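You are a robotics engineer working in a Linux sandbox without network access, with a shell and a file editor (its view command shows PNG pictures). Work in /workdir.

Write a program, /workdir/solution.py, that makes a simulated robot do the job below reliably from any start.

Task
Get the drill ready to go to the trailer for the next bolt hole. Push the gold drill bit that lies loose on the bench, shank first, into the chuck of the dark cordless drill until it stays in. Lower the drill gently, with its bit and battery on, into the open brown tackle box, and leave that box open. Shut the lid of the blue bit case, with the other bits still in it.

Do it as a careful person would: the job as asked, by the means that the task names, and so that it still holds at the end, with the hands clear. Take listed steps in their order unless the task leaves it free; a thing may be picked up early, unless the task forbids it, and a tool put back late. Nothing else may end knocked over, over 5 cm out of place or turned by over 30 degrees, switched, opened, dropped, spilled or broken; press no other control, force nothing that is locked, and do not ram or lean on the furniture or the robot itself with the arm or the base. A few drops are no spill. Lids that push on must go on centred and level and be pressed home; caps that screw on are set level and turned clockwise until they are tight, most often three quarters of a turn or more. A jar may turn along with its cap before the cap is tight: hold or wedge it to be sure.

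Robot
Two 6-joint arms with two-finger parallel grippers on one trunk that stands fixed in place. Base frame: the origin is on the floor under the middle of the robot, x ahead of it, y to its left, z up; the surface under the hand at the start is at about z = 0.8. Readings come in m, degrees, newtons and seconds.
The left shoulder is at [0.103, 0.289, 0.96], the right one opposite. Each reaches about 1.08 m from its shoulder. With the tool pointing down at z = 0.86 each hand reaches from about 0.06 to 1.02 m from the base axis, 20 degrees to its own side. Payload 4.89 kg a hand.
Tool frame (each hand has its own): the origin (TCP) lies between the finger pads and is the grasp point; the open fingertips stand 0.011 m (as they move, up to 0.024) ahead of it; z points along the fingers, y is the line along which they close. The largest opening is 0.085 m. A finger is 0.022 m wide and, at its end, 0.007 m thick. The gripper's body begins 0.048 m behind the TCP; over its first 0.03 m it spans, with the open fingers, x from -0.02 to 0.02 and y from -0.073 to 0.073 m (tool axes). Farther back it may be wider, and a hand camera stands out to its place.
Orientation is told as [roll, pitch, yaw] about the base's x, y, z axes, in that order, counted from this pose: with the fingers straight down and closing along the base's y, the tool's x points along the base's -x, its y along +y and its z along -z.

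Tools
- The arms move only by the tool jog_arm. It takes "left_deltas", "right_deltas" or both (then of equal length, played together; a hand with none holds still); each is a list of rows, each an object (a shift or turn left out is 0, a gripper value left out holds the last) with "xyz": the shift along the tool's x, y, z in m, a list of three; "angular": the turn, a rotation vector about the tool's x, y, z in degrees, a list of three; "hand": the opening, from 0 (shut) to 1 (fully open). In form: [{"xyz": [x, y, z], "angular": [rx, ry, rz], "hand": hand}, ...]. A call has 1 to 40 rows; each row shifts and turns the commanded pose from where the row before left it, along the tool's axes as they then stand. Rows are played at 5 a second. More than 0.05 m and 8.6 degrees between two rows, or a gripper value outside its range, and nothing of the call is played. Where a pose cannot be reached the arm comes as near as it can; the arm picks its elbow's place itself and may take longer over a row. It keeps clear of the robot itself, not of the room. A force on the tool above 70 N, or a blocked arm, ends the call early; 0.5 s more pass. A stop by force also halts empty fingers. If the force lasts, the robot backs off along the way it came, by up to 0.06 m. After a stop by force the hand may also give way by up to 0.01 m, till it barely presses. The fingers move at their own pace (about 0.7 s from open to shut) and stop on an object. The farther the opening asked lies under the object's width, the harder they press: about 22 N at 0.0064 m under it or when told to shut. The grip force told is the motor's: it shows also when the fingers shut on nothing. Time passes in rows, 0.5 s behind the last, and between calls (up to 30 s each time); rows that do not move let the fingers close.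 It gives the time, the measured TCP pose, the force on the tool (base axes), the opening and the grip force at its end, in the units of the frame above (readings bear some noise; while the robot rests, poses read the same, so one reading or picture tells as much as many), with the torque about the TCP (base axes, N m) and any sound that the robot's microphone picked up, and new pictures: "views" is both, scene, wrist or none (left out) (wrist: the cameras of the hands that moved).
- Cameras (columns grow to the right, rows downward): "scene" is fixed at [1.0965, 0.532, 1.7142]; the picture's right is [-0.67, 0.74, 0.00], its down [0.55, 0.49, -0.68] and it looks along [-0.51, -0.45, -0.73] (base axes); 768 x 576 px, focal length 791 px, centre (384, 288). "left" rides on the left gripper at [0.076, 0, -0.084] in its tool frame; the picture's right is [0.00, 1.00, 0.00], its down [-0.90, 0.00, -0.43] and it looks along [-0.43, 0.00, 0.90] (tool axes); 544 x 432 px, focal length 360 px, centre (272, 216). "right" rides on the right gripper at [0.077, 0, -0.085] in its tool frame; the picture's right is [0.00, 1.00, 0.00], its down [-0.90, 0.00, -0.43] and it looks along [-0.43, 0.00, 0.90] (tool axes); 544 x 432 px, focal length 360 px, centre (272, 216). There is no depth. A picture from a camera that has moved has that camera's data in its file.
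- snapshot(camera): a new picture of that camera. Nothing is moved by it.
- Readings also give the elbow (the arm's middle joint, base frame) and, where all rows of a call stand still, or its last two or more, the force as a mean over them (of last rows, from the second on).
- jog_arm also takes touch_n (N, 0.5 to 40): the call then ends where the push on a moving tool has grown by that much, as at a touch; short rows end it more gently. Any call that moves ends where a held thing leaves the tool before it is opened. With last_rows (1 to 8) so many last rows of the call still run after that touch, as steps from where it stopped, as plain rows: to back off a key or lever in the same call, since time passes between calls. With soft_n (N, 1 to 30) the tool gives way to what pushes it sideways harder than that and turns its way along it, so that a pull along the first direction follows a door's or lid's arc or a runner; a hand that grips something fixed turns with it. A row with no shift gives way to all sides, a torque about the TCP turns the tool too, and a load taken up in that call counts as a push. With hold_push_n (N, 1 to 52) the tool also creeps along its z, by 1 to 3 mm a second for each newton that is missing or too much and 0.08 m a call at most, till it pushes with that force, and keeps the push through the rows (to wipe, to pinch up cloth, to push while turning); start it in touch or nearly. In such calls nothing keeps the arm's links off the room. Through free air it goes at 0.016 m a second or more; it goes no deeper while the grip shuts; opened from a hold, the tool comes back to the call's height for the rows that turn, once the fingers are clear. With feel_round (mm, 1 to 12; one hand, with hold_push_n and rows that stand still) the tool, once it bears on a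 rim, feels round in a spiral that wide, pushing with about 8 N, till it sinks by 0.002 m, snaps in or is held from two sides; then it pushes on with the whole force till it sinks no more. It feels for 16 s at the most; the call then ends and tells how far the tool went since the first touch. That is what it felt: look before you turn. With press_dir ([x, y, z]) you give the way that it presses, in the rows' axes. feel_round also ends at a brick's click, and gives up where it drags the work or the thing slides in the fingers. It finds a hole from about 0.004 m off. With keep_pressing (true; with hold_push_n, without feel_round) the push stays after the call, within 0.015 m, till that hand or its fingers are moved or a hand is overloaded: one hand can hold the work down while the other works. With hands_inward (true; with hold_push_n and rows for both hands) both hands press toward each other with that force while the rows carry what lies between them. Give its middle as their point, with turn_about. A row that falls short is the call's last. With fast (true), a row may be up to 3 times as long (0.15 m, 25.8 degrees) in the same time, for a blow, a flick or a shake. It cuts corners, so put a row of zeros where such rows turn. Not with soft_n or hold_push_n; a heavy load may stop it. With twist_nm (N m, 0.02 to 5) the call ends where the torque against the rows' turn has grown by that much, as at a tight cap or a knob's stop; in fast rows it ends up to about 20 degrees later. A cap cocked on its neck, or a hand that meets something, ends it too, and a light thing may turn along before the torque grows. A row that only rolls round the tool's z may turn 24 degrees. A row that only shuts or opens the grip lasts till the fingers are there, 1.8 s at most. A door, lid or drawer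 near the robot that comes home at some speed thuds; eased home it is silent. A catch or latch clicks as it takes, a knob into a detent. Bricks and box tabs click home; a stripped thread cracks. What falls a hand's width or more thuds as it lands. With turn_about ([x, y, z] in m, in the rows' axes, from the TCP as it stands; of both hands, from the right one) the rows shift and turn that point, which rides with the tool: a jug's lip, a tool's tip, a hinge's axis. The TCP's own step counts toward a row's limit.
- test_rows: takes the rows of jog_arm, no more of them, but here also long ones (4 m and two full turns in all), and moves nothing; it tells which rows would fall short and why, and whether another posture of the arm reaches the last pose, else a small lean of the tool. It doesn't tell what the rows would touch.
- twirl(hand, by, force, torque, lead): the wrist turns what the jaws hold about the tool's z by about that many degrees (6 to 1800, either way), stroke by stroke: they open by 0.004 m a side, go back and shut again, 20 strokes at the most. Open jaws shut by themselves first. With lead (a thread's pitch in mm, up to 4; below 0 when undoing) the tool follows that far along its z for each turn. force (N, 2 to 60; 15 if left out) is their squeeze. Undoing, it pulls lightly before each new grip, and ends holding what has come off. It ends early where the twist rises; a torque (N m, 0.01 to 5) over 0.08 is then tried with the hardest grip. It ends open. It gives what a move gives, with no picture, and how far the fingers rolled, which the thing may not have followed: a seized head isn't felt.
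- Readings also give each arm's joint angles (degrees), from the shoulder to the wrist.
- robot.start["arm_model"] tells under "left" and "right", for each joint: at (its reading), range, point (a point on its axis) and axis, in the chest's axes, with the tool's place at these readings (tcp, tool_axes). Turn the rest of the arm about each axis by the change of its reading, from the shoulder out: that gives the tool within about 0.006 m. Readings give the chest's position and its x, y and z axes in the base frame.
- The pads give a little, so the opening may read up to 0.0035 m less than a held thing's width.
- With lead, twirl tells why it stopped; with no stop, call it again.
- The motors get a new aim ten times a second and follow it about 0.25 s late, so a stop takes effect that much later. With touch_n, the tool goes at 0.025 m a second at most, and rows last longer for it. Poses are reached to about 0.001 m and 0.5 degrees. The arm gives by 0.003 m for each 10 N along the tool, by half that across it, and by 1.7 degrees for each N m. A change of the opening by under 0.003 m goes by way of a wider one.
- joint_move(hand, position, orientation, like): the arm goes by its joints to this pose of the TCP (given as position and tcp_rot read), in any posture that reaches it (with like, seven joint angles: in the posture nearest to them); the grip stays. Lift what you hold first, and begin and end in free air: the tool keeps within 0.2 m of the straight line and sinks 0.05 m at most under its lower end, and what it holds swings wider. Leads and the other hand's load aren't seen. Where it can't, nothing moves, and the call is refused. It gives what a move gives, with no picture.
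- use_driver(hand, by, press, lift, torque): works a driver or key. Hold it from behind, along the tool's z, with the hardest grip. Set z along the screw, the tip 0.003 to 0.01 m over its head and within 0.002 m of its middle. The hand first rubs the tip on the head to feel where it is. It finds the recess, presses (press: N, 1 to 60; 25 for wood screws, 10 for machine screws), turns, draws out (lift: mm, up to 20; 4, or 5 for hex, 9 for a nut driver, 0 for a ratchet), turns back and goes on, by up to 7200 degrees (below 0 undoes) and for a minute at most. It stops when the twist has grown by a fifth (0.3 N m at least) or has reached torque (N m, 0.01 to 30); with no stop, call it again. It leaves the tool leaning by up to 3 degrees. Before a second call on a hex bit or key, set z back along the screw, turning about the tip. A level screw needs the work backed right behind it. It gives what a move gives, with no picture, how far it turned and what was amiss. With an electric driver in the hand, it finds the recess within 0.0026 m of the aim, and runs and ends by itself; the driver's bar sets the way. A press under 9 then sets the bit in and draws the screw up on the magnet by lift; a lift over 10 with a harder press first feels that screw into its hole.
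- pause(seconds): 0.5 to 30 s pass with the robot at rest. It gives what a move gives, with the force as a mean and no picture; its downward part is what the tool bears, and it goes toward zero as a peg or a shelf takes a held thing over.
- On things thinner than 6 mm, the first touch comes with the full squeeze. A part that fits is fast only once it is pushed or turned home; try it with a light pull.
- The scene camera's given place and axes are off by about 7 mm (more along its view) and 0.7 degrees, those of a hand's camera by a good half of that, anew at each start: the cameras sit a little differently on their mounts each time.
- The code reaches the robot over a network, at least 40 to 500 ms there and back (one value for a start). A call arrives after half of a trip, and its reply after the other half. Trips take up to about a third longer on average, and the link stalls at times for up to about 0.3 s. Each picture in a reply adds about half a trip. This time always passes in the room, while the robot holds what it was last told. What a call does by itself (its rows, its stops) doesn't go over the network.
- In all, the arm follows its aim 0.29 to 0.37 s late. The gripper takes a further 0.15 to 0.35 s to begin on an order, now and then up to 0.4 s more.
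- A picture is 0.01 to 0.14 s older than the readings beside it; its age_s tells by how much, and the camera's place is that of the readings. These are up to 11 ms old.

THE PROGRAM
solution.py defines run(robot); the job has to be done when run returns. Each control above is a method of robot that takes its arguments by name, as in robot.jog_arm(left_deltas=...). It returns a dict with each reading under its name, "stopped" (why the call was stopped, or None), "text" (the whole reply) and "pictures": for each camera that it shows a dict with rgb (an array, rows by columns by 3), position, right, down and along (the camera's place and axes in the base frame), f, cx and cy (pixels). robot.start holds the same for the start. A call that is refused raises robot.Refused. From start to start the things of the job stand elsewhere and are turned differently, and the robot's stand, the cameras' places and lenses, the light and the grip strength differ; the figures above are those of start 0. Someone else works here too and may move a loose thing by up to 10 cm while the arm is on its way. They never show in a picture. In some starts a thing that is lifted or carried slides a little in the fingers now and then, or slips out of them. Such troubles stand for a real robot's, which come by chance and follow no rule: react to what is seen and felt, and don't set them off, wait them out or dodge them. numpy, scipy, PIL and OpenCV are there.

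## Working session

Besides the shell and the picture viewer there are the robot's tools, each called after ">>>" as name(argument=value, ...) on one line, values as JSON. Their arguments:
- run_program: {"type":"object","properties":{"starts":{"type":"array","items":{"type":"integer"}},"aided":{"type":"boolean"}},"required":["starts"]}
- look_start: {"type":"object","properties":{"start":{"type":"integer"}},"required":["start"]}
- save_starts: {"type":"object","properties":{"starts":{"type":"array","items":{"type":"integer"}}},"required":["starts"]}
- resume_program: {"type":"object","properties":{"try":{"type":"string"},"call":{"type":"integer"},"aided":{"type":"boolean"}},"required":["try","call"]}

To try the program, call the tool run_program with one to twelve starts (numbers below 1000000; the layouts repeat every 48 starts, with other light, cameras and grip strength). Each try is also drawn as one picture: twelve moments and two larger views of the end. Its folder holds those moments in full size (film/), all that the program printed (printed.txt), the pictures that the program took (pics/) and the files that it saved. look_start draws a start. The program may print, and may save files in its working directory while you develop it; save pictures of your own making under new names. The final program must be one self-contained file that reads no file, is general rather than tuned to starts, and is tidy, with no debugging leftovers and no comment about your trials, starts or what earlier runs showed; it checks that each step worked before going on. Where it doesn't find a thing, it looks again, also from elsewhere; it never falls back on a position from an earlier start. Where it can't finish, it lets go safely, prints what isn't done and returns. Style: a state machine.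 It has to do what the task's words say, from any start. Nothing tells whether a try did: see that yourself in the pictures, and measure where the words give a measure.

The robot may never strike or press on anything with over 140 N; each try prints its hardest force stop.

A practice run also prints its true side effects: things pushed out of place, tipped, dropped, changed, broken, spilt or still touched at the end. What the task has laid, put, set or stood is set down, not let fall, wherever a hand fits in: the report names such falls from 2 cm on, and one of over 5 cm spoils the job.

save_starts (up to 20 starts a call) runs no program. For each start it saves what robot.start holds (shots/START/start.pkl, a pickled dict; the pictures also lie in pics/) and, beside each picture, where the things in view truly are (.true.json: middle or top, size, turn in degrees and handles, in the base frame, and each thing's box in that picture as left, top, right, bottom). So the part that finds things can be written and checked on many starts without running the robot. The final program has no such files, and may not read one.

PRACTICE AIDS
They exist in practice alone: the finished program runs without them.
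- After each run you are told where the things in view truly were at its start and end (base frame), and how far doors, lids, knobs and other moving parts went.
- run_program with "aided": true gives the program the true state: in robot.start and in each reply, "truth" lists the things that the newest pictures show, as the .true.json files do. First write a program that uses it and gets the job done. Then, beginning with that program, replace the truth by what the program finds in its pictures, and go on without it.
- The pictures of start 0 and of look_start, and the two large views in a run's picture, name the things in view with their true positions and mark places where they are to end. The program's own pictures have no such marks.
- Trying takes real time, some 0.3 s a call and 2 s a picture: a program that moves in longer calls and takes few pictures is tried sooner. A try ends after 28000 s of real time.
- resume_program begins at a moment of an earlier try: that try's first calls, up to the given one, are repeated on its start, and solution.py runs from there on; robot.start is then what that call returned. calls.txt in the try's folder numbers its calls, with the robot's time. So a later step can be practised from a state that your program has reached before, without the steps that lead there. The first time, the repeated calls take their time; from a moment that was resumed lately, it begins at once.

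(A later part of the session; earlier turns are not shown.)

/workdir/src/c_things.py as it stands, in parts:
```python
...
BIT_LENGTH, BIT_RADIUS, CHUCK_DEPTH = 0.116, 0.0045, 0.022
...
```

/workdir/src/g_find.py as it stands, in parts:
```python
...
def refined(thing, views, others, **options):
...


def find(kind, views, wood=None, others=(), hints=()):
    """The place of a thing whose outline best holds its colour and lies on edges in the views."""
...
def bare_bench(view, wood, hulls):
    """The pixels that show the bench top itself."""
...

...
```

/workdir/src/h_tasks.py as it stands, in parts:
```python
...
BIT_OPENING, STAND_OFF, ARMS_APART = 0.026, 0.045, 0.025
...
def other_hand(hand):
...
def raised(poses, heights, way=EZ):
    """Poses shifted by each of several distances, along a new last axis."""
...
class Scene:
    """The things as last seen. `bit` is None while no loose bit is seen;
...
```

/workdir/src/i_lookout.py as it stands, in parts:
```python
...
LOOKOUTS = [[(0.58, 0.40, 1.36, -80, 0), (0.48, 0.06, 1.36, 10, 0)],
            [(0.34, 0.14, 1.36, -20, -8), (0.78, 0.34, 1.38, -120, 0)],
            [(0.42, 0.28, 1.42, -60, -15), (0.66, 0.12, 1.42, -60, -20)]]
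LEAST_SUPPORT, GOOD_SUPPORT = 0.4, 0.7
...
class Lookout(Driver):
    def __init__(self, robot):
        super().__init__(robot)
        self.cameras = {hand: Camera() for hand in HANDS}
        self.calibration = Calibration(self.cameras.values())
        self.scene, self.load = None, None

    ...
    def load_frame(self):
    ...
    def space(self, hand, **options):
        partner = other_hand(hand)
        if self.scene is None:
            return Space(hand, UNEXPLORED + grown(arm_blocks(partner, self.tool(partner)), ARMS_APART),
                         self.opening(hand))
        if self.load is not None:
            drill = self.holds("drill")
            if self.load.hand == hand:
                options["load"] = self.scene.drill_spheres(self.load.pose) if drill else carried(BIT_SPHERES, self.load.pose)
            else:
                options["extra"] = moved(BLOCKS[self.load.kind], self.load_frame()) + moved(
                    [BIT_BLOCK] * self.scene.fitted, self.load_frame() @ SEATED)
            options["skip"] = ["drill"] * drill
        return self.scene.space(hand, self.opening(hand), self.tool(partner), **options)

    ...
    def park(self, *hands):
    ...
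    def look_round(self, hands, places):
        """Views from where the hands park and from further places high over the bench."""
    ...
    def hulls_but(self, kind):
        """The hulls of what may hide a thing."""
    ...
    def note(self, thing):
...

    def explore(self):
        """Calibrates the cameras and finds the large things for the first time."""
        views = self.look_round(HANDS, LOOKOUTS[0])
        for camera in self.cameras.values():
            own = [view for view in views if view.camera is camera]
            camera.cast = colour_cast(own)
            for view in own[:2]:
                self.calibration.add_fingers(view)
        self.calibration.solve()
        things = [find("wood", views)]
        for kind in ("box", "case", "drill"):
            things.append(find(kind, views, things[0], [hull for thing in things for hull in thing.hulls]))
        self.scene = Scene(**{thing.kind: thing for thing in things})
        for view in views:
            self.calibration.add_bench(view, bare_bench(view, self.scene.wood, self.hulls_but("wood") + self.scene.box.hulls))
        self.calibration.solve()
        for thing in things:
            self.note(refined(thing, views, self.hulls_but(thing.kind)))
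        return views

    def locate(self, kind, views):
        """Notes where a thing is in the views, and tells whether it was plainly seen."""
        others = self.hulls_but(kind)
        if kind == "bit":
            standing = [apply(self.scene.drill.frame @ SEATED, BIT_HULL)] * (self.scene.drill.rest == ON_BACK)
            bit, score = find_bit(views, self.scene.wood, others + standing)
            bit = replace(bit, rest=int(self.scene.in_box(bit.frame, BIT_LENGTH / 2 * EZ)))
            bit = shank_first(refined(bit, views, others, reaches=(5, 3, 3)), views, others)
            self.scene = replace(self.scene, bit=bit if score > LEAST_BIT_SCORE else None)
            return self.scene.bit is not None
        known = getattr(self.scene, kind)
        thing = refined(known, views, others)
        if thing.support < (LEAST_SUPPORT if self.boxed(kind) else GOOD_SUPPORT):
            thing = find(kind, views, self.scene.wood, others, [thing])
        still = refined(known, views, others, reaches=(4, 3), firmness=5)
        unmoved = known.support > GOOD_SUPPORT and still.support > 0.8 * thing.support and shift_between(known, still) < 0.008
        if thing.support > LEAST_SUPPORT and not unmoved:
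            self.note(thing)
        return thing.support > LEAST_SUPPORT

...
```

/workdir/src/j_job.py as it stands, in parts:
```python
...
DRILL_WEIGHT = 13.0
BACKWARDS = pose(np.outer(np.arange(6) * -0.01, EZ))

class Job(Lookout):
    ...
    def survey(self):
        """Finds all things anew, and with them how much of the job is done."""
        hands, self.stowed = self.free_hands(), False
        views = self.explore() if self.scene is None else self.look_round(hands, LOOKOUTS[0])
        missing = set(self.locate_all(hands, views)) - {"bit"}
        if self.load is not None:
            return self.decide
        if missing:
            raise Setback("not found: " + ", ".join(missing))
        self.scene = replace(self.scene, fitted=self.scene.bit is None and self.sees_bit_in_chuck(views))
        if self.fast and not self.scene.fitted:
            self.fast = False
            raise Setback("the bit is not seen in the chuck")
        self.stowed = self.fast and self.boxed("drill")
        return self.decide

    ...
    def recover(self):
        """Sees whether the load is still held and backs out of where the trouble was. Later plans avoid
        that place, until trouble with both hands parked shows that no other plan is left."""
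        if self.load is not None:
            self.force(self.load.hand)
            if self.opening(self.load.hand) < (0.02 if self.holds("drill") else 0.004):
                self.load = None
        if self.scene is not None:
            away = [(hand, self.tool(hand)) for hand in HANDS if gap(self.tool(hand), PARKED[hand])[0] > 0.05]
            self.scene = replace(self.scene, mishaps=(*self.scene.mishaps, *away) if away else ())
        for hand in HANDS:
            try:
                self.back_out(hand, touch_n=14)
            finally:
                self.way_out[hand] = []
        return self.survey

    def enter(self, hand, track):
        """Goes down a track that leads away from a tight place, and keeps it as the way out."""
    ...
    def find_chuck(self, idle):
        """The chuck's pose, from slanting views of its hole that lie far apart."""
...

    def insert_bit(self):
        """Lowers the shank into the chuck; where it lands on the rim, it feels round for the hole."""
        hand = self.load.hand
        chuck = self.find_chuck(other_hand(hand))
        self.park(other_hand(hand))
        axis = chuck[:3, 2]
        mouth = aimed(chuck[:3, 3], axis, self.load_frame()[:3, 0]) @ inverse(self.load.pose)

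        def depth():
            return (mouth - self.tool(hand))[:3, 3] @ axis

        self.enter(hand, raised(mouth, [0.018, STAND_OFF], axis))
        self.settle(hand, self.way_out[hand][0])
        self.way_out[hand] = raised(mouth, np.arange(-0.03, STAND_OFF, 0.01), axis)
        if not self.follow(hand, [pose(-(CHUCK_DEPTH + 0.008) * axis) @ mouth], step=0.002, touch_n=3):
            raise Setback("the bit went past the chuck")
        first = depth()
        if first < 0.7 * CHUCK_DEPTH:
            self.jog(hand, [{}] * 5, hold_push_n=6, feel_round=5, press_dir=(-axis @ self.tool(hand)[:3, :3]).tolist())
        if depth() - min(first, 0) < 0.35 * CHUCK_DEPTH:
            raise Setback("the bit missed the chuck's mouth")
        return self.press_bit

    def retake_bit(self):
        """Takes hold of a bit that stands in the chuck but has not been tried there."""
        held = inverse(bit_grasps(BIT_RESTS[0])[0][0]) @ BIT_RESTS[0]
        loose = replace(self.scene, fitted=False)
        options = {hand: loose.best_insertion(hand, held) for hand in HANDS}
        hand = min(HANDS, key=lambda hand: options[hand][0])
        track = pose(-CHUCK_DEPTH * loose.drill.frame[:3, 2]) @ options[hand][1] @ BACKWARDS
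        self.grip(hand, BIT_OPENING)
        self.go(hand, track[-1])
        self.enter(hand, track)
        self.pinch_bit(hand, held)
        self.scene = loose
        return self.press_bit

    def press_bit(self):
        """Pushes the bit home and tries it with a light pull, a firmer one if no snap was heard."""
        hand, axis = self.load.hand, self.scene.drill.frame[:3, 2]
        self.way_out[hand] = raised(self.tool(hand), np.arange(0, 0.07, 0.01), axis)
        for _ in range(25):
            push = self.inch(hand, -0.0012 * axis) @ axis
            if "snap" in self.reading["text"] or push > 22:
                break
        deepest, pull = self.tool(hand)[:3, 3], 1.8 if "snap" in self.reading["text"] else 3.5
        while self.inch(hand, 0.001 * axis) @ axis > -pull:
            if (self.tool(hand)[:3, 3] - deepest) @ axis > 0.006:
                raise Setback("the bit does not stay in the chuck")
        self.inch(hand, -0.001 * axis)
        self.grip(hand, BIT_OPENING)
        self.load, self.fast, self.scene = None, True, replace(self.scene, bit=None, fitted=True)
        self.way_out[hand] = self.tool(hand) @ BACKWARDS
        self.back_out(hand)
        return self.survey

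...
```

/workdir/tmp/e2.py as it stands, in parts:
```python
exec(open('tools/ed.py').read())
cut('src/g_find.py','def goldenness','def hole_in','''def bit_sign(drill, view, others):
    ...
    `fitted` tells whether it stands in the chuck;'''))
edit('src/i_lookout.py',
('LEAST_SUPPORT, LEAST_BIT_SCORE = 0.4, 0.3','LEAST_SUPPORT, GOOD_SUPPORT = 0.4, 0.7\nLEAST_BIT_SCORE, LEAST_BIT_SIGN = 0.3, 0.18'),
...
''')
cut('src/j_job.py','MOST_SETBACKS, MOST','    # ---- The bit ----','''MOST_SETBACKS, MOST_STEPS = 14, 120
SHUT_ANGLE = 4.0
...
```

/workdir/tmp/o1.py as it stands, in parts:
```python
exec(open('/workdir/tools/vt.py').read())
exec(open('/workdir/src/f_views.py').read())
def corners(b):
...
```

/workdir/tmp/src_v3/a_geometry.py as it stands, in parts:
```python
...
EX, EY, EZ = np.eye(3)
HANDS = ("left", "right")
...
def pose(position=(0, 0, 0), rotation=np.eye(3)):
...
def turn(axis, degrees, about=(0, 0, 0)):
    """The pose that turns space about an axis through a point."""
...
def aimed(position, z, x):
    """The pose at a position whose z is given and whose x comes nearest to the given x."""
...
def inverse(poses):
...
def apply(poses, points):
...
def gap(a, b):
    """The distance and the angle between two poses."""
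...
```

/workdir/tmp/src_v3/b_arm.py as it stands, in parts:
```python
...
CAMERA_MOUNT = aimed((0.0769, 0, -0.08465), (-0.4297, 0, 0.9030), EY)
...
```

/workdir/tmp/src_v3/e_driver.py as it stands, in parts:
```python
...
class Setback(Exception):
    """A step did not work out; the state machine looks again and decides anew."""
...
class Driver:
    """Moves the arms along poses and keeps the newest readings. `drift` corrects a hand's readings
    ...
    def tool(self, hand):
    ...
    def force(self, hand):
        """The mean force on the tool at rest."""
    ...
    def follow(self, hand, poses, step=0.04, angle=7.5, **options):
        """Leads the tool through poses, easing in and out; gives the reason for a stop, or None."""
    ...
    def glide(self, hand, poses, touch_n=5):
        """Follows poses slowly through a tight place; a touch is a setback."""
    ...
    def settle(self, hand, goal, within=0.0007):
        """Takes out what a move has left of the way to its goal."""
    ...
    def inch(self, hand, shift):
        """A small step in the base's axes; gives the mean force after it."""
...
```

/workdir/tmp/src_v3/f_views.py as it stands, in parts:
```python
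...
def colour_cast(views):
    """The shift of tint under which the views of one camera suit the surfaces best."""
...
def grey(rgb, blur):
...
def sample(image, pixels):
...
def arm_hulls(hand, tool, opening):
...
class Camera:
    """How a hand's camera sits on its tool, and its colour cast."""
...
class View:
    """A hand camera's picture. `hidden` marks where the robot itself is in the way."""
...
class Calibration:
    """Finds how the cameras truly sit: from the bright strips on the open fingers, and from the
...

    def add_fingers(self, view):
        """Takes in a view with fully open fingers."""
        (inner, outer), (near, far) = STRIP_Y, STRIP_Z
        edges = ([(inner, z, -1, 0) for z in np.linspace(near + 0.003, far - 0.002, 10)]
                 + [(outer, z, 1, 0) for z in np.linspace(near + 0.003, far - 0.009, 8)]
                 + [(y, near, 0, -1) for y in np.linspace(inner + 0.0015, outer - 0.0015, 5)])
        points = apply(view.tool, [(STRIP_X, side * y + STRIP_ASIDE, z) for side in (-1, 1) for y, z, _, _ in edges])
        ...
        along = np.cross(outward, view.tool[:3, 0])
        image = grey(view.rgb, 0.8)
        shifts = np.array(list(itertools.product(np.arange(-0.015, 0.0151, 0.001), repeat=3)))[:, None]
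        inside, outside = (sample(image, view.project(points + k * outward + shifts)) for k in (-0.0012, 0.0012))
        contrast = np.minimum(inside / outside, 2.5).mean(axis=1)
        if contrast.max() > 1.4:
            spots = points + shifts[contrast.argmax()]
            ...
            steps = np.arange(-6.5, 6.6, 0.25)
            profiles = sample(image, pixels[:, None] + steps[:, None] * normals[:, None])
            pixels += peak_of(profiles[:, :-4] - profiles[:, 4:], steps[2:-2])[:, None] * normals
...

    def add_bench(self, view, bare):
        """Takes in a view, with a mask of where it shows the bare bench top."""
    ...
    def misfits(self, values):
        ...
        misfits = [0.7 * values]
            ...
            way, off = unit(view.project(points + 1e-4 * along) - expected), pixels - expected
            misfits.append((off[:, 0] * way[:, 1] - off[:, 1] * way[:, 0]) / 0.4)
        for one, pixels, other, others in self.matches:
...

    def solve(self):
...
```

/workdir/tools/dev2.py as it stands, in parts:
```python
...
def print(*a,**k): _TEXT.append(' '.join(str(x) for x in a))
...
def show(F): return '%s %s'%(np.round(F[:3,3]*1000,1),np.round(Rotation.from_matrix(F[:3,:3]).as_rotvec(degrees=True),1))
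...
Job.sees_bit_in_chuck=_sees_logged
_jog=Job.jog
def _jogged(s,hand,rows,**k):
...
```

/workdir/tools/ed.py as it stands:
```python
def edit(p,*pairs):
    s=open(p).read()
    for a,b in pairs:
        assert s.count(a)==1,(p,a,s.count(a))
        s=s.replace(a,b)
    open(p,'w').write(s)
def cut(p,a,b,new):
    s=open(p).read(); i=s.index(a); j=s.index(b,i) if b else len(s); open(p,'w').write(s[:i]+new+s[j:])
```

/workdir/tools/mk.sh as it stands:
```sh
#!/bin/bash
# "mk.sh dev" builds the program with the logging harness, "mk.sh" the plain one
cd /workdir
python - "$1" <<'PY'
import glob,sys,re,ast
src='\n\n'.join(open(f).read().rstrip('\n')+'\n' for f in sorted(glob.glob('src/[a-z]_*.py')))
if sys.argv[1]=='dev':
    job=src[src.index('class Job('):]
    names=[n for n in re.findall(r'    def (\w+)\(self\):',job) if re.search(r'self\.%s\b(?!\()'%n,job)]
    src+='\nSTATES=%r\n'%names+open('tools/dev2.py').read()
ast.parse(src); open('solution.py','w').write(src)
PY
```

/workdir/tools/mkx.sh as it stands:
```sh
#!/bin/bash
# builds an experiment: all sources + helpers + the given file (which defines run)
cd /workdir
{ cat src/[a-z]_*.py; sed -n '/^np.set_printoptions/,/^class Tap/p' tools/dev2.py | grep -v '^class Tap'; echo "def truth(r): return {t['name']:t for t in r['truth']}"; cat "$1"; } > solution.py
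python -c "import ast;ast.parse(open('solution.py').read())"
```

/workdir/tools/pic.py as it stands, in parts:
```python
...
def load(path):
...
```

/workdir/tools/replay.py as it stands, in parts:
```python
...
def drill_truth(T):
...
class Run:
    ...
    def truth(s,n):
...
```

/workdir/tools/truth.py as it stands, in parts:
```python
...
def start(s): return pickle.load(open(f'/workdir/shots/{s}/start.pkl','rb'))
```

View /workdir/tmp/a.png

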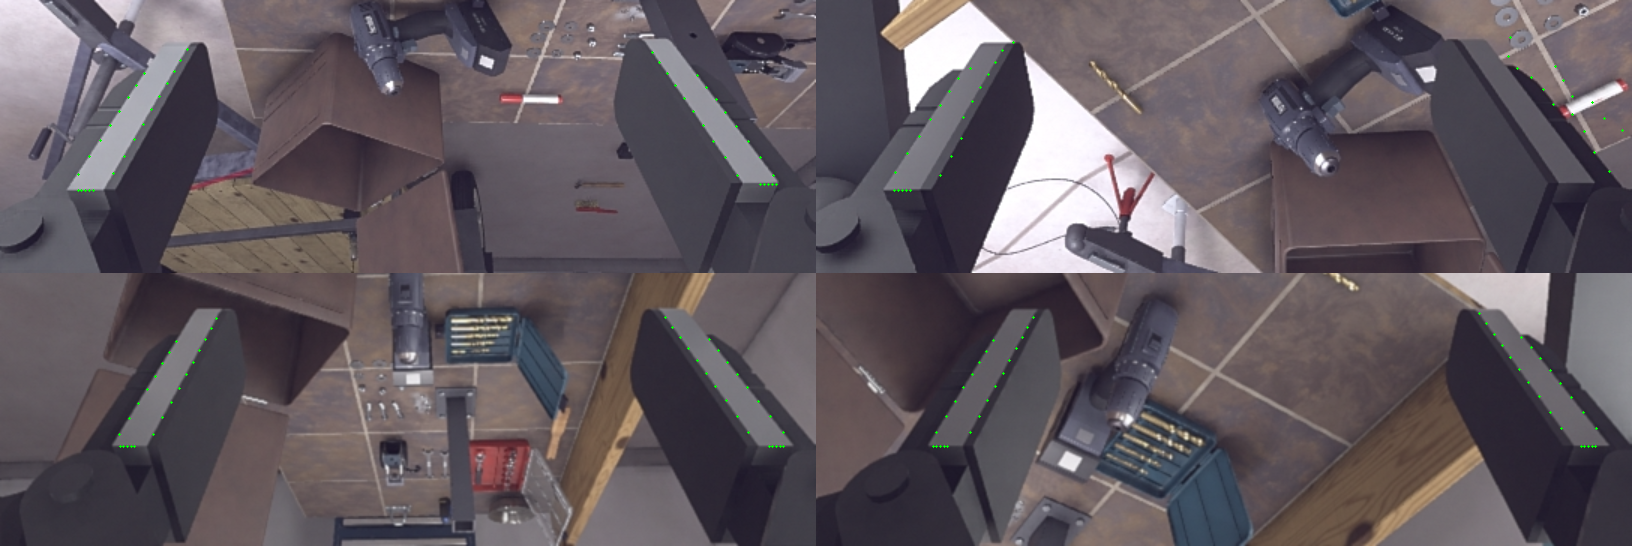

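```bash
cd /workdir && cat tools/data.py | head -30; ls runs | sed 's/_.*//' | uniq -c | awk '$1>3{printf "%s:%s ",$2,$1}'; cat > tmp/e3.py <<'E'
exec(open('tools/ed.py').read())
edit('src/f_views.py',
('''    def add_fingers(self, view):
        """Takes in a view with fully open fingers."""
''','''    def add_fingers(self, views):
        """Takes in one camera's views with fully open fingers: blended, they keep the fingers and blur the rest."""
        view, image = views[0], np.mean([np.log(grey(view.rgb, 0.8)) for view in views], axis=0)
'''),
('''        image = grey(view.rgb, 0.8)
''',''),
('''        contrast = np.minimum(inside / outside, 2.5).mean(axis=1)
        if contrast.max() > 1.4:''','''        contrast = np.minimum(inside - outside, 0.6).mean(axis=1)
        if contrast.max() > 0.25:'''),
('''profiles = sample(image, pixels[:, None]''','''profiles = sample(np.exp(image), pixels[:, None]'''),
('way[:, 0]) / 0.4)','way[:, 0]) / 0.3)'))
edit('src/i_lookout.py',
('''        self.calibration = Calibration(self.cameras.values())
''',''))
cut('src/i_lookout.py','    def explore(self):','    def locate(self','''    def explore(self, places):
        """Calibrates the cameras and finds the large things from scratch; gives the views taken for it."""
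        self.cameras = {hand: Camera() for hand in HANDS}
        calibration, views = Calibration(self.cameras.values()), self.look_round(HANDS, places)
        for camera in self.cameras.values():
            own = [view for view in views if view.camera is camera]
            camera.cast = colour_cast(own)
            calibration.add_fingers(own)
        calibration.solve()
        things = [find("wood", views)]
        for kind in ("box", "case", "drill"):
            things.append(find(kind, views, things[0], [hull for thing in things for hull in thing.hulls]))
        self.scene = Scene(**{thing.kind: thing for thing in things})
        for view in views:
            calibration.add_bench(view, bare_bench(view, self.scene.wood, self.hulls_but("wood") + self.scene.box.hulls))
        calibration.solve()
        for thing in things:
            self.note(refined(thing, views, self.hulls_but(thing.kind)))
        if min(self.scene.wood.support, self.scene.box.support) < LEAST_SUPPORT:
            self.scene = None
            raise Setback("the bench and the box are not plainly seen")
        return views

''')
edit('src/j_job.py',
('''        views = self.explore() if self.scene is None else self.look_round(hands, LOOKOUTS[0])
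''','''        if self.scene is None:
            views = self.explore(LOOKOUTS[0] + LOOKOUTS[1 + self.setbacks % 2] * (self.setbacks > 0))
        else:
            views = self.look_round(hands, LOOKOUTS[0])
'''),
('''        if missing:
            raise Setback("not found: "''','''        if missing:
            self.scene, self.setbacks = None, self.setbacks + 2
            raise Setback("not found: "'''),
('''                self.way_out[hand] = []
        return self.survey
''','''                self.way_out[hand] = []
        return self.get_ready if self.scene is None else self.survey
'''))
E
python tmp/e3.py
```

```text
import pickle,glob,cv2,numpy as np
def load_log(d):
    L=pickle.load(open(d+'/log.pkl','rb'))
    for e in L:
        if 'png' in e: e['pic']['rgb']=cv2.imdecode(e['png'],cv2.IMREAD_COLOR)
    return L
def all_truth(L):
    T={}
    for e in L:
        for t in e.get('truth') or []: T.setdefault(t['name'],t)
    return T
015:12 019:8 021:8 024:6 030:8 
```

```bash
cd /workdir && cat > tools/explore_test.py <<'E'
exec(open('/workdir/tools/replay.py').read())
import time
class Off(Job):
    def __init__(s,L): s.L=L; s.scene=s.load=None
    def look_round(s,hands,places):
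        return [View(s.cameras[e['camera']],dict(e['pic'],rgb=cv2.imdecode(e['png'],1)),e['opening'][e['camera']],arm_hulls(o,e['tools'][o],e['opening'][o])) for e in s.L for o in [other_hand(e['camera'])]]
for d in sys.argv[1:]:
    L=[e for e in pickle.load(open(d+'/log.pkl','rb')) if 'png' in e and e['camera']!='scene'][:6]
    T={}
    for e in L: T.update({t['name']:t for t in e.get('truth') or []})
    j=Off(L); t=time.time()
    try: V=j.explore(None)
    except Setback as x: print(d,'SETBACK',x); continue
    ok=[j.locate(k,V) for k in ('box','case','drill','bit')]; S=j.scene; out=[]
    B=T.get('tackle box'); Ld=T.get('blue bit case lid'); b=T.get('large drill bit')
    if B: out.append('box %.1f %.1f'%(np.linalg.norm(np.array(S.box.place[:2])-B['top'][:2])*1000,(S.box.place[2]-B['yaw']+180)%360-180))
    if Ld: out.append('case %.1f'%(np.linalg.norm(np.array(S.case.place[:2])-Ld['pivot'][:2])*1000))
    if 'drill chuck' in T and 'drill battery' in T: out.append('drill %.1f %.1f'%tuple(np.multiply(gap(drill_truth(T),S.drill.frame),(1000,1))))
    if b and S.bit: out.append('bit %.1f %.0f'%(np.linalg.norm(apply(S.bit.frame,0.058*EZ)-b['centre'])*1000,S.bit.place[2]%360))
    print(d[5:],'' if all(ok) else ok,*out,'sup',*['%.2f'%t.support for t in (S.wood,S.box,S.case,S.drill,S.bit) if t],'ang %.2f'%max(gap(c.mount,CAMERA_MOUNT)[1] for c in j.cameras.values()),flush=True)
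E
ls -d runs/0{19,21,24,30}_* runs/015_* > tmp/dirs; (timeout 570 python tools/explore_test.py $(sed -n 1~2p tmp/dirs) > tmp/xa.txt 2>&1 & timeout 570 python tools/explore_test.py $(sed -n 2~2p tmp/dirs) > tmp/xb.txt 2>&1; wait); sort tmp/xa.txt tmp/xb.txt | cut -c1-150
```

```text
015_start49  box 0.6 -0.3 case 0.8 drill 2.3 0.2 bit 1.7 135 sup 0.71 0.82 0.89 0.82 1.00 ang 0.53
015_start52  box 1.2 0.3 case 1.2 bit 2.7 135 sup 0.60 0.86 0.90 0.86 1.00 ang 0.55
015_start53  box 1.5 0.0 case 1.0 drill 1.3 0.2 bit 2.4 136 sup 0.66 0.90 0.88 0.83 0.97 ang 0.55
015_start54  box 1.3 0.3 case 1.6 drill 3.1 0.2 bit 0.8 135 sup 0.78 0.92 0.98 0.91 0.98 ang 0.35
015_start55  box 2.8 0.9 case 3.0 drill 2.5 0.4 bit 1.7 135 sup 0.62 0.93 0.92 0.80 1.00 ang 0.60
015_start56  box 3.6 0.8 case 1.1 drill 1.9 0.3 bit 1.3 135 sup 0.68 0.88 0.81 0.77 1.00 ang 0.50
015_start57  box 0.5 -1.2 case 1.7 drill 4.3 0.5 bit 1.3 135 sup 0.67 0.78 1.00 0.89 0.98 ang 0.52
015_start58  box 1.4 -0.2 case 1.7 drill 2.3 0.7 bit 1.8 135 sup 0.73 0.88 0.91 0.89 1.00 ang 0.30
015_start59  box 1.4 -0.3 case 2.8 bit 0.7 135 sup 0.80 0.81 0.93 0.80 1.00 ang 0.75
015_start73  box 2.1 -0.5 case 1.0 bit 0.8 135 sup 0.67 0.74 0.88 0.80 1.00 ang 0.61
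015_start76  box 0.7 -0.4 case 0.3 drill 2.1 0.4 bit 1.0 135 sup 0.65 0.74 0.96 0.84 1.00 ang 0.53
015_start78  box 1.0 -0.0 case 1.8 drill 2.0 0.7 bit 2.6 135 sup 0.64 0.93 0.87 0.75 1.00 ang 0.38
019_start0  box 3.1 0.3 case 2.4 sup 0.64 0.88 0.95 0.83 0.99 ang 0.55
019_start1  box 2.0 -0.2 case 3.0 sup 0.59 0.88 0.93 0.84 0.99 ang 0.52
019_start25  box 1.9 0.1 case 1.7 sup 0.62 0.76 0.96 0.84 1.00 ang 0.51
019_start28  box 3.6 0.7 case 1.4 sup 0.59 0.82 0.96 0.85 1.00 ang 0.54
019_start3  box 2.3 0.6 case 2.5 sup 0.67 0.84 0.97 0.84 1.00 ang 0.68
019_start4  box 3.3 0.2 case 4.3 sup 0.60 0.79 0.90 0.83 1.00 ang 0.39
019_start5  box 1.7 0.2 case 1.9 sup 0.63 0.77 0.96 0.83 0.94 ang 0.56
019_start6  box 2.8 0.3 case 3.1 sup 0.65 0.89 0.96 0.88 0.99 ang 0.33
021_start0  box 3.2 0.2 case 1.6 sup 0.66 0.86 0.96 0.83 0.99 ang 0.52
021_start1  box 1.6 -0.2 case 2.4 sup 0.57 0.88 0.94 0.84 0.99 ang 0.47
021_start25  box 1.8 0.2 case 1.5 sup 0.60 0.77 0.96 0.85 1.00 ang 0.51
021_start28  box 3.5 0.6 case 1.6 sup 0.72 0.83 0.95 0.85 1.00 ang 0.53
021_start3  box 1.9 0.5 case 2.1 sup 0.64 0.84 0.99 0.85 1.00 ang 0.72
021_start33  box 0.1 0.3 case 3.1 sup 0.61 0.66 0.94 0.86 1.00 ang 0.68
021_start5  box 1.7 0.2 case 1.6 sup 0.63 0.78 0.94 0.83 0.92 ang 0.58
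021_start6  box 2.6 0.3 case 2.6 sup 0.66 0.88 0.95 0.89 0.98 ang 0.34
024_start25  box 1.8 0.0 case 1.9 sup 0.60 0.77 0.95 0.85 1.00 ang 0.49
024_start28  box 3.4 0.7 case 1.6 sup 0.62 0.81 0.94 0.85 1.00 ang 0.56
024_start30  box 2.2 0.4 case 3.2 sup 0.58 0.92 0.97 0.79 1.00 ang 0.81
024_start33  box 0.4 0.3 case 3.4 sup 0.59 0.67 0.94 0.86 1.00 ang 0.67
024_start7  box 2.7 0.3 case 2.7 sup 0.62 0.89 0.95 0.85 1.00 ang 0.56
024_start8  box 3.0 0.8 case 2.9 sup 0.61 0.88 0.94 0.81 1.00 ang 0.26
030_start10  box 1.6 0.5 case 3.4 sup 0.60 0.79 0.95 0.89 1.00 ang 0.39
030_start11  box 2.3 0.2 case 2.1 sup 0.62 0.77 0.96 0.79 1.00 ang 0.68
030_start12  box 2.3 0.6 case 2.9 sup 0.59 0.86 0.94 0.84 0.99 ang 0.27
030_start13  box 2.8 0.4 case 2.1 sup 0.62 0.93 0.97 0.86 1.00 ang 0.44
030_start14  box 1.4 0.6 case 3.5 sup 0.59 0.83 0.97 0.88 0.99 ang 0.36
030_start17  box 2.2 0.1 case 3.4 sup 0.59 0.89 0.95 0.87 1.00 ang 0.84
030_start30  box 1.9 0.4 case 3.3 sup 0.58 0.89 0.96 0.79 1.00 ang 0.80
030_start9  box 1.9 -0.5 case 0.9 sup 0.66 0.79 0.95 0.84 0.99 ang 0.30
```

```bash
cd /workdir && for s in 30 9 10 11 12 13 14; do echo "== $s"; awk '/pick_bit$/{p=1} /(survey|recover)$/{p=0} p' runs/030_start$s/log.txt | grep -v "^\[" | sed -e 's/.*| drill0/drill0/' -e 's/| sup.*//' -e 's/(.*//' | uniq | tr -s ' ' | tr '\n' ';' | cut -c1-900; echo; done; python - <<'E'
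import pickle
L=pickle.load(open('runs/030_start9/log.pkl','rb'))
for e in L:
    if e['kind']=='view' and 123<e['n']<140:
        for t in e['truth']:
            if t['name']=='large drill bit': print(e['n'],t)
E
```

```text
== 30
drill0 [ 2.6 0.9 -0.3] [-0. -0.1 -0.1] | bit [-1.57 -0.29 -1.1 ] ;drill0 [ 2.6 0.9 -0.3] [-0. -0.1 -0.1] | bit [-0.17 -0.36 1.34] ; # hole [ 1.57 -1.62 0.7 ] c 1.00 cos -0.69; # hole [ 1.58 -0.62 0.7 ] c 0.97 cos -0.87; [210] stop: stopped in row 14 ; FEEL None;drill0 [ 5.8 -5.6 1.9] [0.2 2.7 9. ] | bit [-0.61 0.36 2.28] ; [216] heard: snap;drill0 [ 6.1 -7. 2.3] [0.5 3.2 9.1] ;

== 9
drill0 [-0.9 3.4 -1.2] [0.4 0.3 0.2] | bit [-0.69 1.46 -0.81] ;drill0 [-0.9 3.4 -1.2] [0.4 0.3 0.2] | bit [-0.94 1.68 0.94] ; # hole [-0.35 -0.06 -0.18] c 1.10 cos -0.86; # hole [-0.85 -0.56 -0.18] c 0.88 cos -0.79; [141] stop: stopped in row 16 ; FEEL None;drill0 [ 4. 1.6 -0.6] [0.3 1.9 2.3] | bit [-0.45 0.41 -0.31] ;Setback: the bit does not stay in the chuck;drill0 [-1.7 3.3 -1.1] [0.3 0.3 0.3] | bit [ 0.06 -0.26 -0.69] ;drill0 [-1.7 3.3 -1.1] [0.3 0.3 0.3] | bit [-0.07 0.77 1.13] ; # hole [-2.16 -0.2 -0.12] c 0.50 cos -0.66; # hole [-1.66 -0.7 -0.13] c 0.84 cos -0.91; [291] stop: stopped in row 22 ;drill0 [-0.9 2.7 -0.9] [0.3 0.3 0.3] | bit [0.31 0.86 1.18] ; [298] heard: snap;drill0 [ 0.5 2.7 -0.9] [-0. -0.2 -0.3] ;

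== 10
drill0 [-0.5 2.4 -0.8] [ 0.3 -0.1 -0.3] | bit [-1.06 -0.82 -0.49] ;drill0 [-0.5 2.4 -0.8] [ 0.3 -0.1 -0.3] | bit [ 0.08 -0.92 0.85] ; # hole [-0.05 0.89 0.19] c 0.71 cos -0.86; # hole [0.45 0.89 0.19] c 0.75 cos -0.83; [81] stop: stopped in row 22 ;drill0 [-0.5 2.4 -0.8] [ 0.3 -0.1 -0.3] | bit [ 0.3 -1.28 0.89] ; [88] heard: snap;drill0 [-1.3 1.8 -0.6] [ 0.3 -0.1 0.1] ;

== 11
drill0 [ 1.3 2.2 -0.7] [-0. 0.2 0.3] | bit [-1.48 0.27 -0.3 ] ;drill0 [ 1.3 2.2 -0.7] [-0. 0.2 0.3] | bit [-0.95 0.55 1.74] ; # hole [ 0.34 -0.83 0.26] c 1.02 cos -0.86; # hole [ 0.34 -0.83 0.26] c 0.88 cos -0.87; [132] stop: stopped in row 23 ;drill0 [ 1.3 2.2 -0.7] [-0. 0.2 0.3] | bit [-0.73 0.26 1.11] ; [143] heard: snap;drill0 [ 1.3 2.2 -0.7] [-0. 0.2 0.2] ;

== 12
 [117] stop: stopped in row 9 ;Setback: stopped in row 9 ;drill0 [ 1.3 1.4 -0.5] [-0. -0. -0.1] | bit [-1.82 0.36 -0.38] ;drill0 [ 1.3 1.4 -0.5] [-0. -0. -0.1] | bit [ 0.02 -0.45 2.08] ; # hole [ 1.27 -1.1 0.52] c 0.95 cos -0.69; # hole [ 0.28 -0.09 0.52] c 0.98 cos -0.87; [195] stop: stopped in row 19 ; FEEL None;drill0 [ 7.9 -7.3 2.5] [ 0. 3.6 10.6] | bit [-0.63 -0.39 1.45] ; [201] heard: snap;drill0 [ 6.5 -7.5 2.6] [ 0. 3.6 10.9] ;

== 13
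drill0 [ 1.3 2.1 -0.7] [-0. -0.1 -0.1] | bit [-1.82 1.81 -0.1 ] ;drill0 [ 1.3 2.1 -0.7] [-0. -0.1 -0.1] | bit [0.01 0.71 3.11] ; # hole [ 0.75 -0.35 0.27] c 0.87 cos -0.61; # hole [ 1.25 -0.36 0.27] c 1.15 cos -0.86; [142] stop: stopped in row 22 ;drill0 [ 1.3 2.1 -0.7] [-0. -0.1 -0.1] | bit [0.51 0.87 2.91] ; [149] heard: snap;drill0 [-0.2 2.1 -0.7] [0.4 0.3 0.2] ;

== 14
drill0 [ 0.8 1.6 -0.6] [-0. 0.1 -0. ] | bit [-1.48 2.16 0.02] ;drill0 [ 0.8 1.6 -0.6] [-0. 0.1 -0. ] | bit [-1.36 0.93 1.41] ; # hole [-0.16 -0.86 0.44] c 0.86 cos -0.70; # hole [ 0.84 -0.36 0.44] c 0.76 cos -0.74; [133] stop: stopped in row 16 ; FEEL None;drill0 [ 7. -2.7 0.9] [0.2 2.9 9.1] | bit [-1.53 2.65 -0.13] ; [138] heard: snap;drill0 [ 8. 0.1 -0. ] [0.2 2.9 8.4] ;

127 {'name': 'large drill bit', 'centre': [0.538, 0.052, 1.072], 'size': [0.009, 0.009, 0.116], 'yaw': 168.0, 'tilt': 19, 'foot_top_z': [1.015, 1.129]}
129 {'name': 'large drill bit', 'centre': [0.538, 0.052, 1.072], 'size': [0.009, 0.009, 0.116], 'yaw': 168.0, 'tilt': 19, 'foot_top_z': [1.015, 1.129]}
134 {'name': 'large drill bit', 'centre': [0.538, 0.052, 1.072], 'size': [0.009, 0.009, 0.116], 'yaw': 168.0, 'tilt': 19, 'foot_top_z': [1.015, 1.129]}
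137 {'name': 'large drill bit', 'centre': [0.538, 0.052, 1.072], 'size': [0.009, 0.009, 0.116], 'yaw': 168.0, 'tilt': 19, 'foot_top_z': [1.015, 1.129]}
```

```bash
cd /workdir && sed -n 129,133p runs/030_start11/calls.txt; cat > tmp/x5.py <<'E'
def run(robot):
    d=Driver(robot); h='right' if robot.start['right_gripper_width']<0.015 else 'left'
    def drill():
        T={}
        for c in ('scene',other_hand(h),h): T.update(truth(robot.snapshot(camera=c)))
        return drill_truth(T)
    F=drill(); ax=F[:3,2]; t0=d.tool(h)
    d.glide(h,[pose(-0.013*ax)@t0]); t1=d.tool(h)
    for k in (0,1):
        out=[]
        for o in (-4,-3,-2,-1,0,1,2,3,4):
            s=pose(0.001*o*F[:3,k])@t1
            d.follow(h,[s],step=0.003); d.settle(h,s,0.0003)
            stop=d.follow(h,[pose(-0.016*ax)@s],step=0.002,touch_n=3)
            f=d.force(h)@F[:3,:3]; p=(d.tool(h)-t0)[:3,3]@F[:3,:3]*1000
            out.append('%d: at %s f %s'%(o,np.round(p+[0,0,18],1),np.round(f,1)))
            d.follow(h,[s],step=0.003)
        print('\n'.join(out)); print('drill moved',show(inverse(F)@drill()))
E
tools/mkx.sh tmp/x5.py
```

```text
129 299.4 s jog_arm
130 302.4 s jog_arm
131 305.4 s jog_arm
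132 310.7 s jog_arm
133 311.0 s snapshot
```

>>> resume_program(try="030_start11", call=131, aided=true)

```text
start 11: the program ran to its end; ended at 507 s after 134 calls; force stops 0; side effects: drill floor bit is still touched; picture: runs/031_start11/film.png
truly, at the start (base frame, m): drill chuck middle [0.928, 0.081, 0.948], turned to -0.0 degrees (shut 0.0, open 360.0); black cordless drill middle [0.9, 0.102, 0.86], turned -127.0 degrees; tackle box top [0.731, -0.205, 0.804], turned 105.0 degrees; blue bit case lid middle [0.667, 0.352, 0.888], turned to 112.0 degrees (shut 0.0, open 112.0); tackle box lid middle [0.695, -0.068, 1.136], turned to 98.0 degrees (shut 0.0, open 98.0); thickest drill bit middle [0.701, 0.238, 0.809], turned -135.0 degrees; brown tackle box middle [0.73, -0.201, 0.895], turned 105.0 degrees; thick drill bit middle [0.724, 0.255, 0.808], turned -135.0 degrees; blue bit case middle [0.74, 0.278, 0.811], turned -135.0 degrees; drill battery middle [0.799, 0.178, 0.864], turned -127.0 degrees; medium drill bit middle [0.75, 0.269, 0.807], turned -135.0 degrees; thin drill bit middle [0.772, 0.286, 0.806], turned -135.0 degrees; blue bit case latch middle [0.774, 0.191, 0.818], slid to 0.0 (shut 0.0, open 0.022); thinnest drill bit middle [0.795, 0.302, 0.806], turned -135.0 degrees; large drill bit middle [0.434, -0.01, 0.805], turned -135.0 degrees; drill trigger middle [0.901, 0.101, 0.886], slid to -0.0 (shut 0.0, open 0.008)
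truly, at the end (base frame, m): drill chuck middle [0.562, 0.088, 0.948], turned to 0.0 degrees (shut 0.0, open 360.0); black cordless drill middle [0.538, 0.112, 0.86], turned -135.0 degrees; blue bit case lid middle [0.667, 0.352, 0.888], turned to 112.0 degrees (shut 0.0, open 112.0); large drill bit middle [0.542, 0.107, 1.033], turned 169.0 degrees; drill clutch ring middle [0.571, 0.079, 0.913], turned to 0.0 degrees (shut 0.0, open 120.0); drill trigger middle [0.539, 0.112, 0.886], slid to -0.0 (shut 0.0, open 0.008); drill direction switch middle [0.552, 0.091, 0.873], slid to 0.005 (shut -0.005, open 0.005); drill battery middle [0.449, 0.202, 0.864], turned -135.0 degrees; tackle box lid middle [0.695, -0.068, 1.136], turned to 98.0 degrees (shut 0.0, open 98.0); thickest drill bit middle [0.701, 0.238, 0.809], turned -135.0 degrees; blue bit case latch middle [0.774, 0.191, 0.818], slid to 0.0 (shut 0.0, open 0.022); thick drill bit middle [0.724, 0.255, 0.808], turned -135.0 degrees; medium drill bit middle [0.75, 0.269, 0.807], turned -135.0 degrees; blue bit case middle [0.74, 0.278, 0.811], turned -135.0 degrees; thin drill bit middle [0.772, 0.286, 0.806], turned -135.0 degrees; brown tackle box middle [0.73, -0.201, 0.895], turned 105.0 degrees
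truly, parts that move: drill chuck turns from 0 (shut) to 360 (open) degrees: -0 at the start, -0 to -0 on the way, 0 at the end; blue bit case lid turns from 0 (shut) to 112 (open) degrees: 112 at the start, 112 to 112 on the way, 112 at the end; tackle box lid turns from 0 (shut) to 98 (open) degrees: 98 at the start, 98 to 98 on the way, 98 at the end; blue bit case latch slides from 0 (shut) to 22 (open) mm: 0 at the start, 0 to 0 on the way, 0 at the end; drill trigger slides from 0 (shut) to 8 (open) mm: -0 at the start, -0 to -0 on the way, -0 at the end; drill clutch ring turns from 0 (shut) to 120 (open) degrees: 0 at the start, 0 to 0 on the way, 0 at the end; drill direction switch slides from -5 (shut) to 5 (open) mm: 5 at the start, 5 to 5 on the way, 5 at the end
-4: at [-4.3 -0.4  0.5] f [-0.2 -0.2  0.5]
-3: at [-3.3 -1.1  0.1] f [0.  0.2 0.5]
-2: at [-2.5 -0.8  0.1] f [-0.2  0.2  0.2]
-1: at [-1.3 -0.4 -0.6] f [ 0.2  0.5 -0.3]
0: at [-1.2  0.  -0.5] f [-0.2 -0.4 -0.4]
1: at [ 0.7  0.5 -1.4] f [ 0.1  0.1 -0.3]
2: at [ 1.6  0.1 -0.6] f [ 0.2 -0.1 -0.2]
3: at [ 2.5  0.  -0.5] f [-0.   0.2  0.1]
4: at [ 3.5 -0.2 -0.1] f [-0.4  0.1  0.5]
drill moved [0. 0. 0.] [0. 0. 0.]
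-4: at [-0.5 -4.4  0.5] f [-0.1  0.2  0.3]
-3: at [ 0.1 -3.5  0.1] f [-0.4 -0.2  0.7]
-2: at [ 0.5 -2.8  0.5] f [-0.1 -0.1  0.6]
-1: at [ 0.2 -1.1  0.1] f [-0.1  0.5  0.4]
0: at [-0.5 -0.1 -0.8] f [-0.1 -0.2 -0.6]
1: at [ -0.7   0.6 -12.5] f [-0.7  1.3  0.4]
2: at [ -0.6   1.8 -12.2] f [ 0.1  0.2 -0.4]
3: at [  0.1   3.1 -13.4] f [-0.1 -0.6 -0.4]
4: at [ -0.3   3.7 -12.6] f [ 0.8 -2.   0.5]
drill moved [ 0.7  0.7 -0.2] [-0.  -0.  -0.2]
```

```bash
cd /workdir && cat > tmp/e4.py <<'E'
exec(open('tools/ed.py').read())
cut('src/j_job.py','    def insert_bit(self):','    def retake_bit','''    def insert_bit(self):
        """Lowers the shank into the chuck; where it lands on the rim, it lifts it and tries a little beside."""
        hand = self.load.hand
        chuck = self.find_chuck(other_hand(hand))
        self.park(other_hand(hand))
        axis, clear, rim = chuck[:3, 2], 0.018, 0.0
        mouth = aimed(chuck[:3, 3], axis, self.load_frame()[:3, 0]) @ inverse(self.load.pose)
        self.enter(hand, raised(mouth, [clear, STAND_OFF], axis))
        for aside in PROBES:
            aim = pose(chuck[:3, :3] @ aside) @ mouth
            self.settle(hand, pose(clear * axis) @ aim)
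            self.way_out[hand] = raised(aim, np.arange(-0.03, STAND_OFF, 0.01), axis)
            if not self.follow(hand, [pose(-(CHUCK_DEPTH + 0.008) * axis) @ aim], step=0.002, touch_n=3):
                raise Setback("the bit went past the chuck")
            self.push_in(hand, axis, 4.5)
            height = (self.tool(hand) - aim)[:3, 3] @ axis
            if rim - height > CHUCK_DEPTH / 2:
                return self.press_bit
            rim = max(rim, height)
            clear = rim + 0.006
            self.follow(hand, [pose((clear - height) * axis) @ self.tool(hand)], step=0.003)
        raise Setback("the bit missed the chuck's mouth")

    def push_in(self, hand, axis, newtons):
        """Inches against an axis, giving way to side forces, up to a force or a snap; tells whether it snapped."""
        side = np.zeros(3)
        for _ in range(25):
            force = self.inch(hand, -0.0012 * axis + GIVE * side)
            side = force - (force @ axis) * axis
            if "snap" in self.reading["text"] or force @ axis > newtons:
                break
        return "snap" in self.reading["text"]

''')
cut('src/j_job.py','''        for _ in range(25):
            push = ''','''        while self.inch(hand, 0.001 * axis)''','''        pull = 1.8 if self.push_in(hand, axis, 24) else 3.5
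        deepest = self.tool(hand)[:3, 3]
''')
edit('src/j_job.py',('BACKWARDS = ','''GIVE = 0.0002  # about how far the arm yields to a newton
PROBES = [apply(turn(EZ, angle), radius * EX) for radius, step in ((0, 360), (0.003, 60), (0.0056, 30))
          for angle in range(0, 360, step)]
BACKWARDS = '''))
edit('tools/dev2.py',('''_jog=Job.jog''','''_push=Job.push_in
def _push_logged(s,hand,axis,n):
    k=s.robot.n; r=_push(s,hand,axis,n); F=s.scene.drill.frame
    print('      # push',n,'steps',s.robot.n-k,'end',apply(inverse(F),s.load_frame()[:3,3])*1000,'f',s.reading[hand+'_mean force']@F[:3,:3]); return r
Job.push_in=_push_logged
_jog=Job.jog'''))
E
python tmp/e4.py; tools/mk.sh dev
```

```text
(no output)
```

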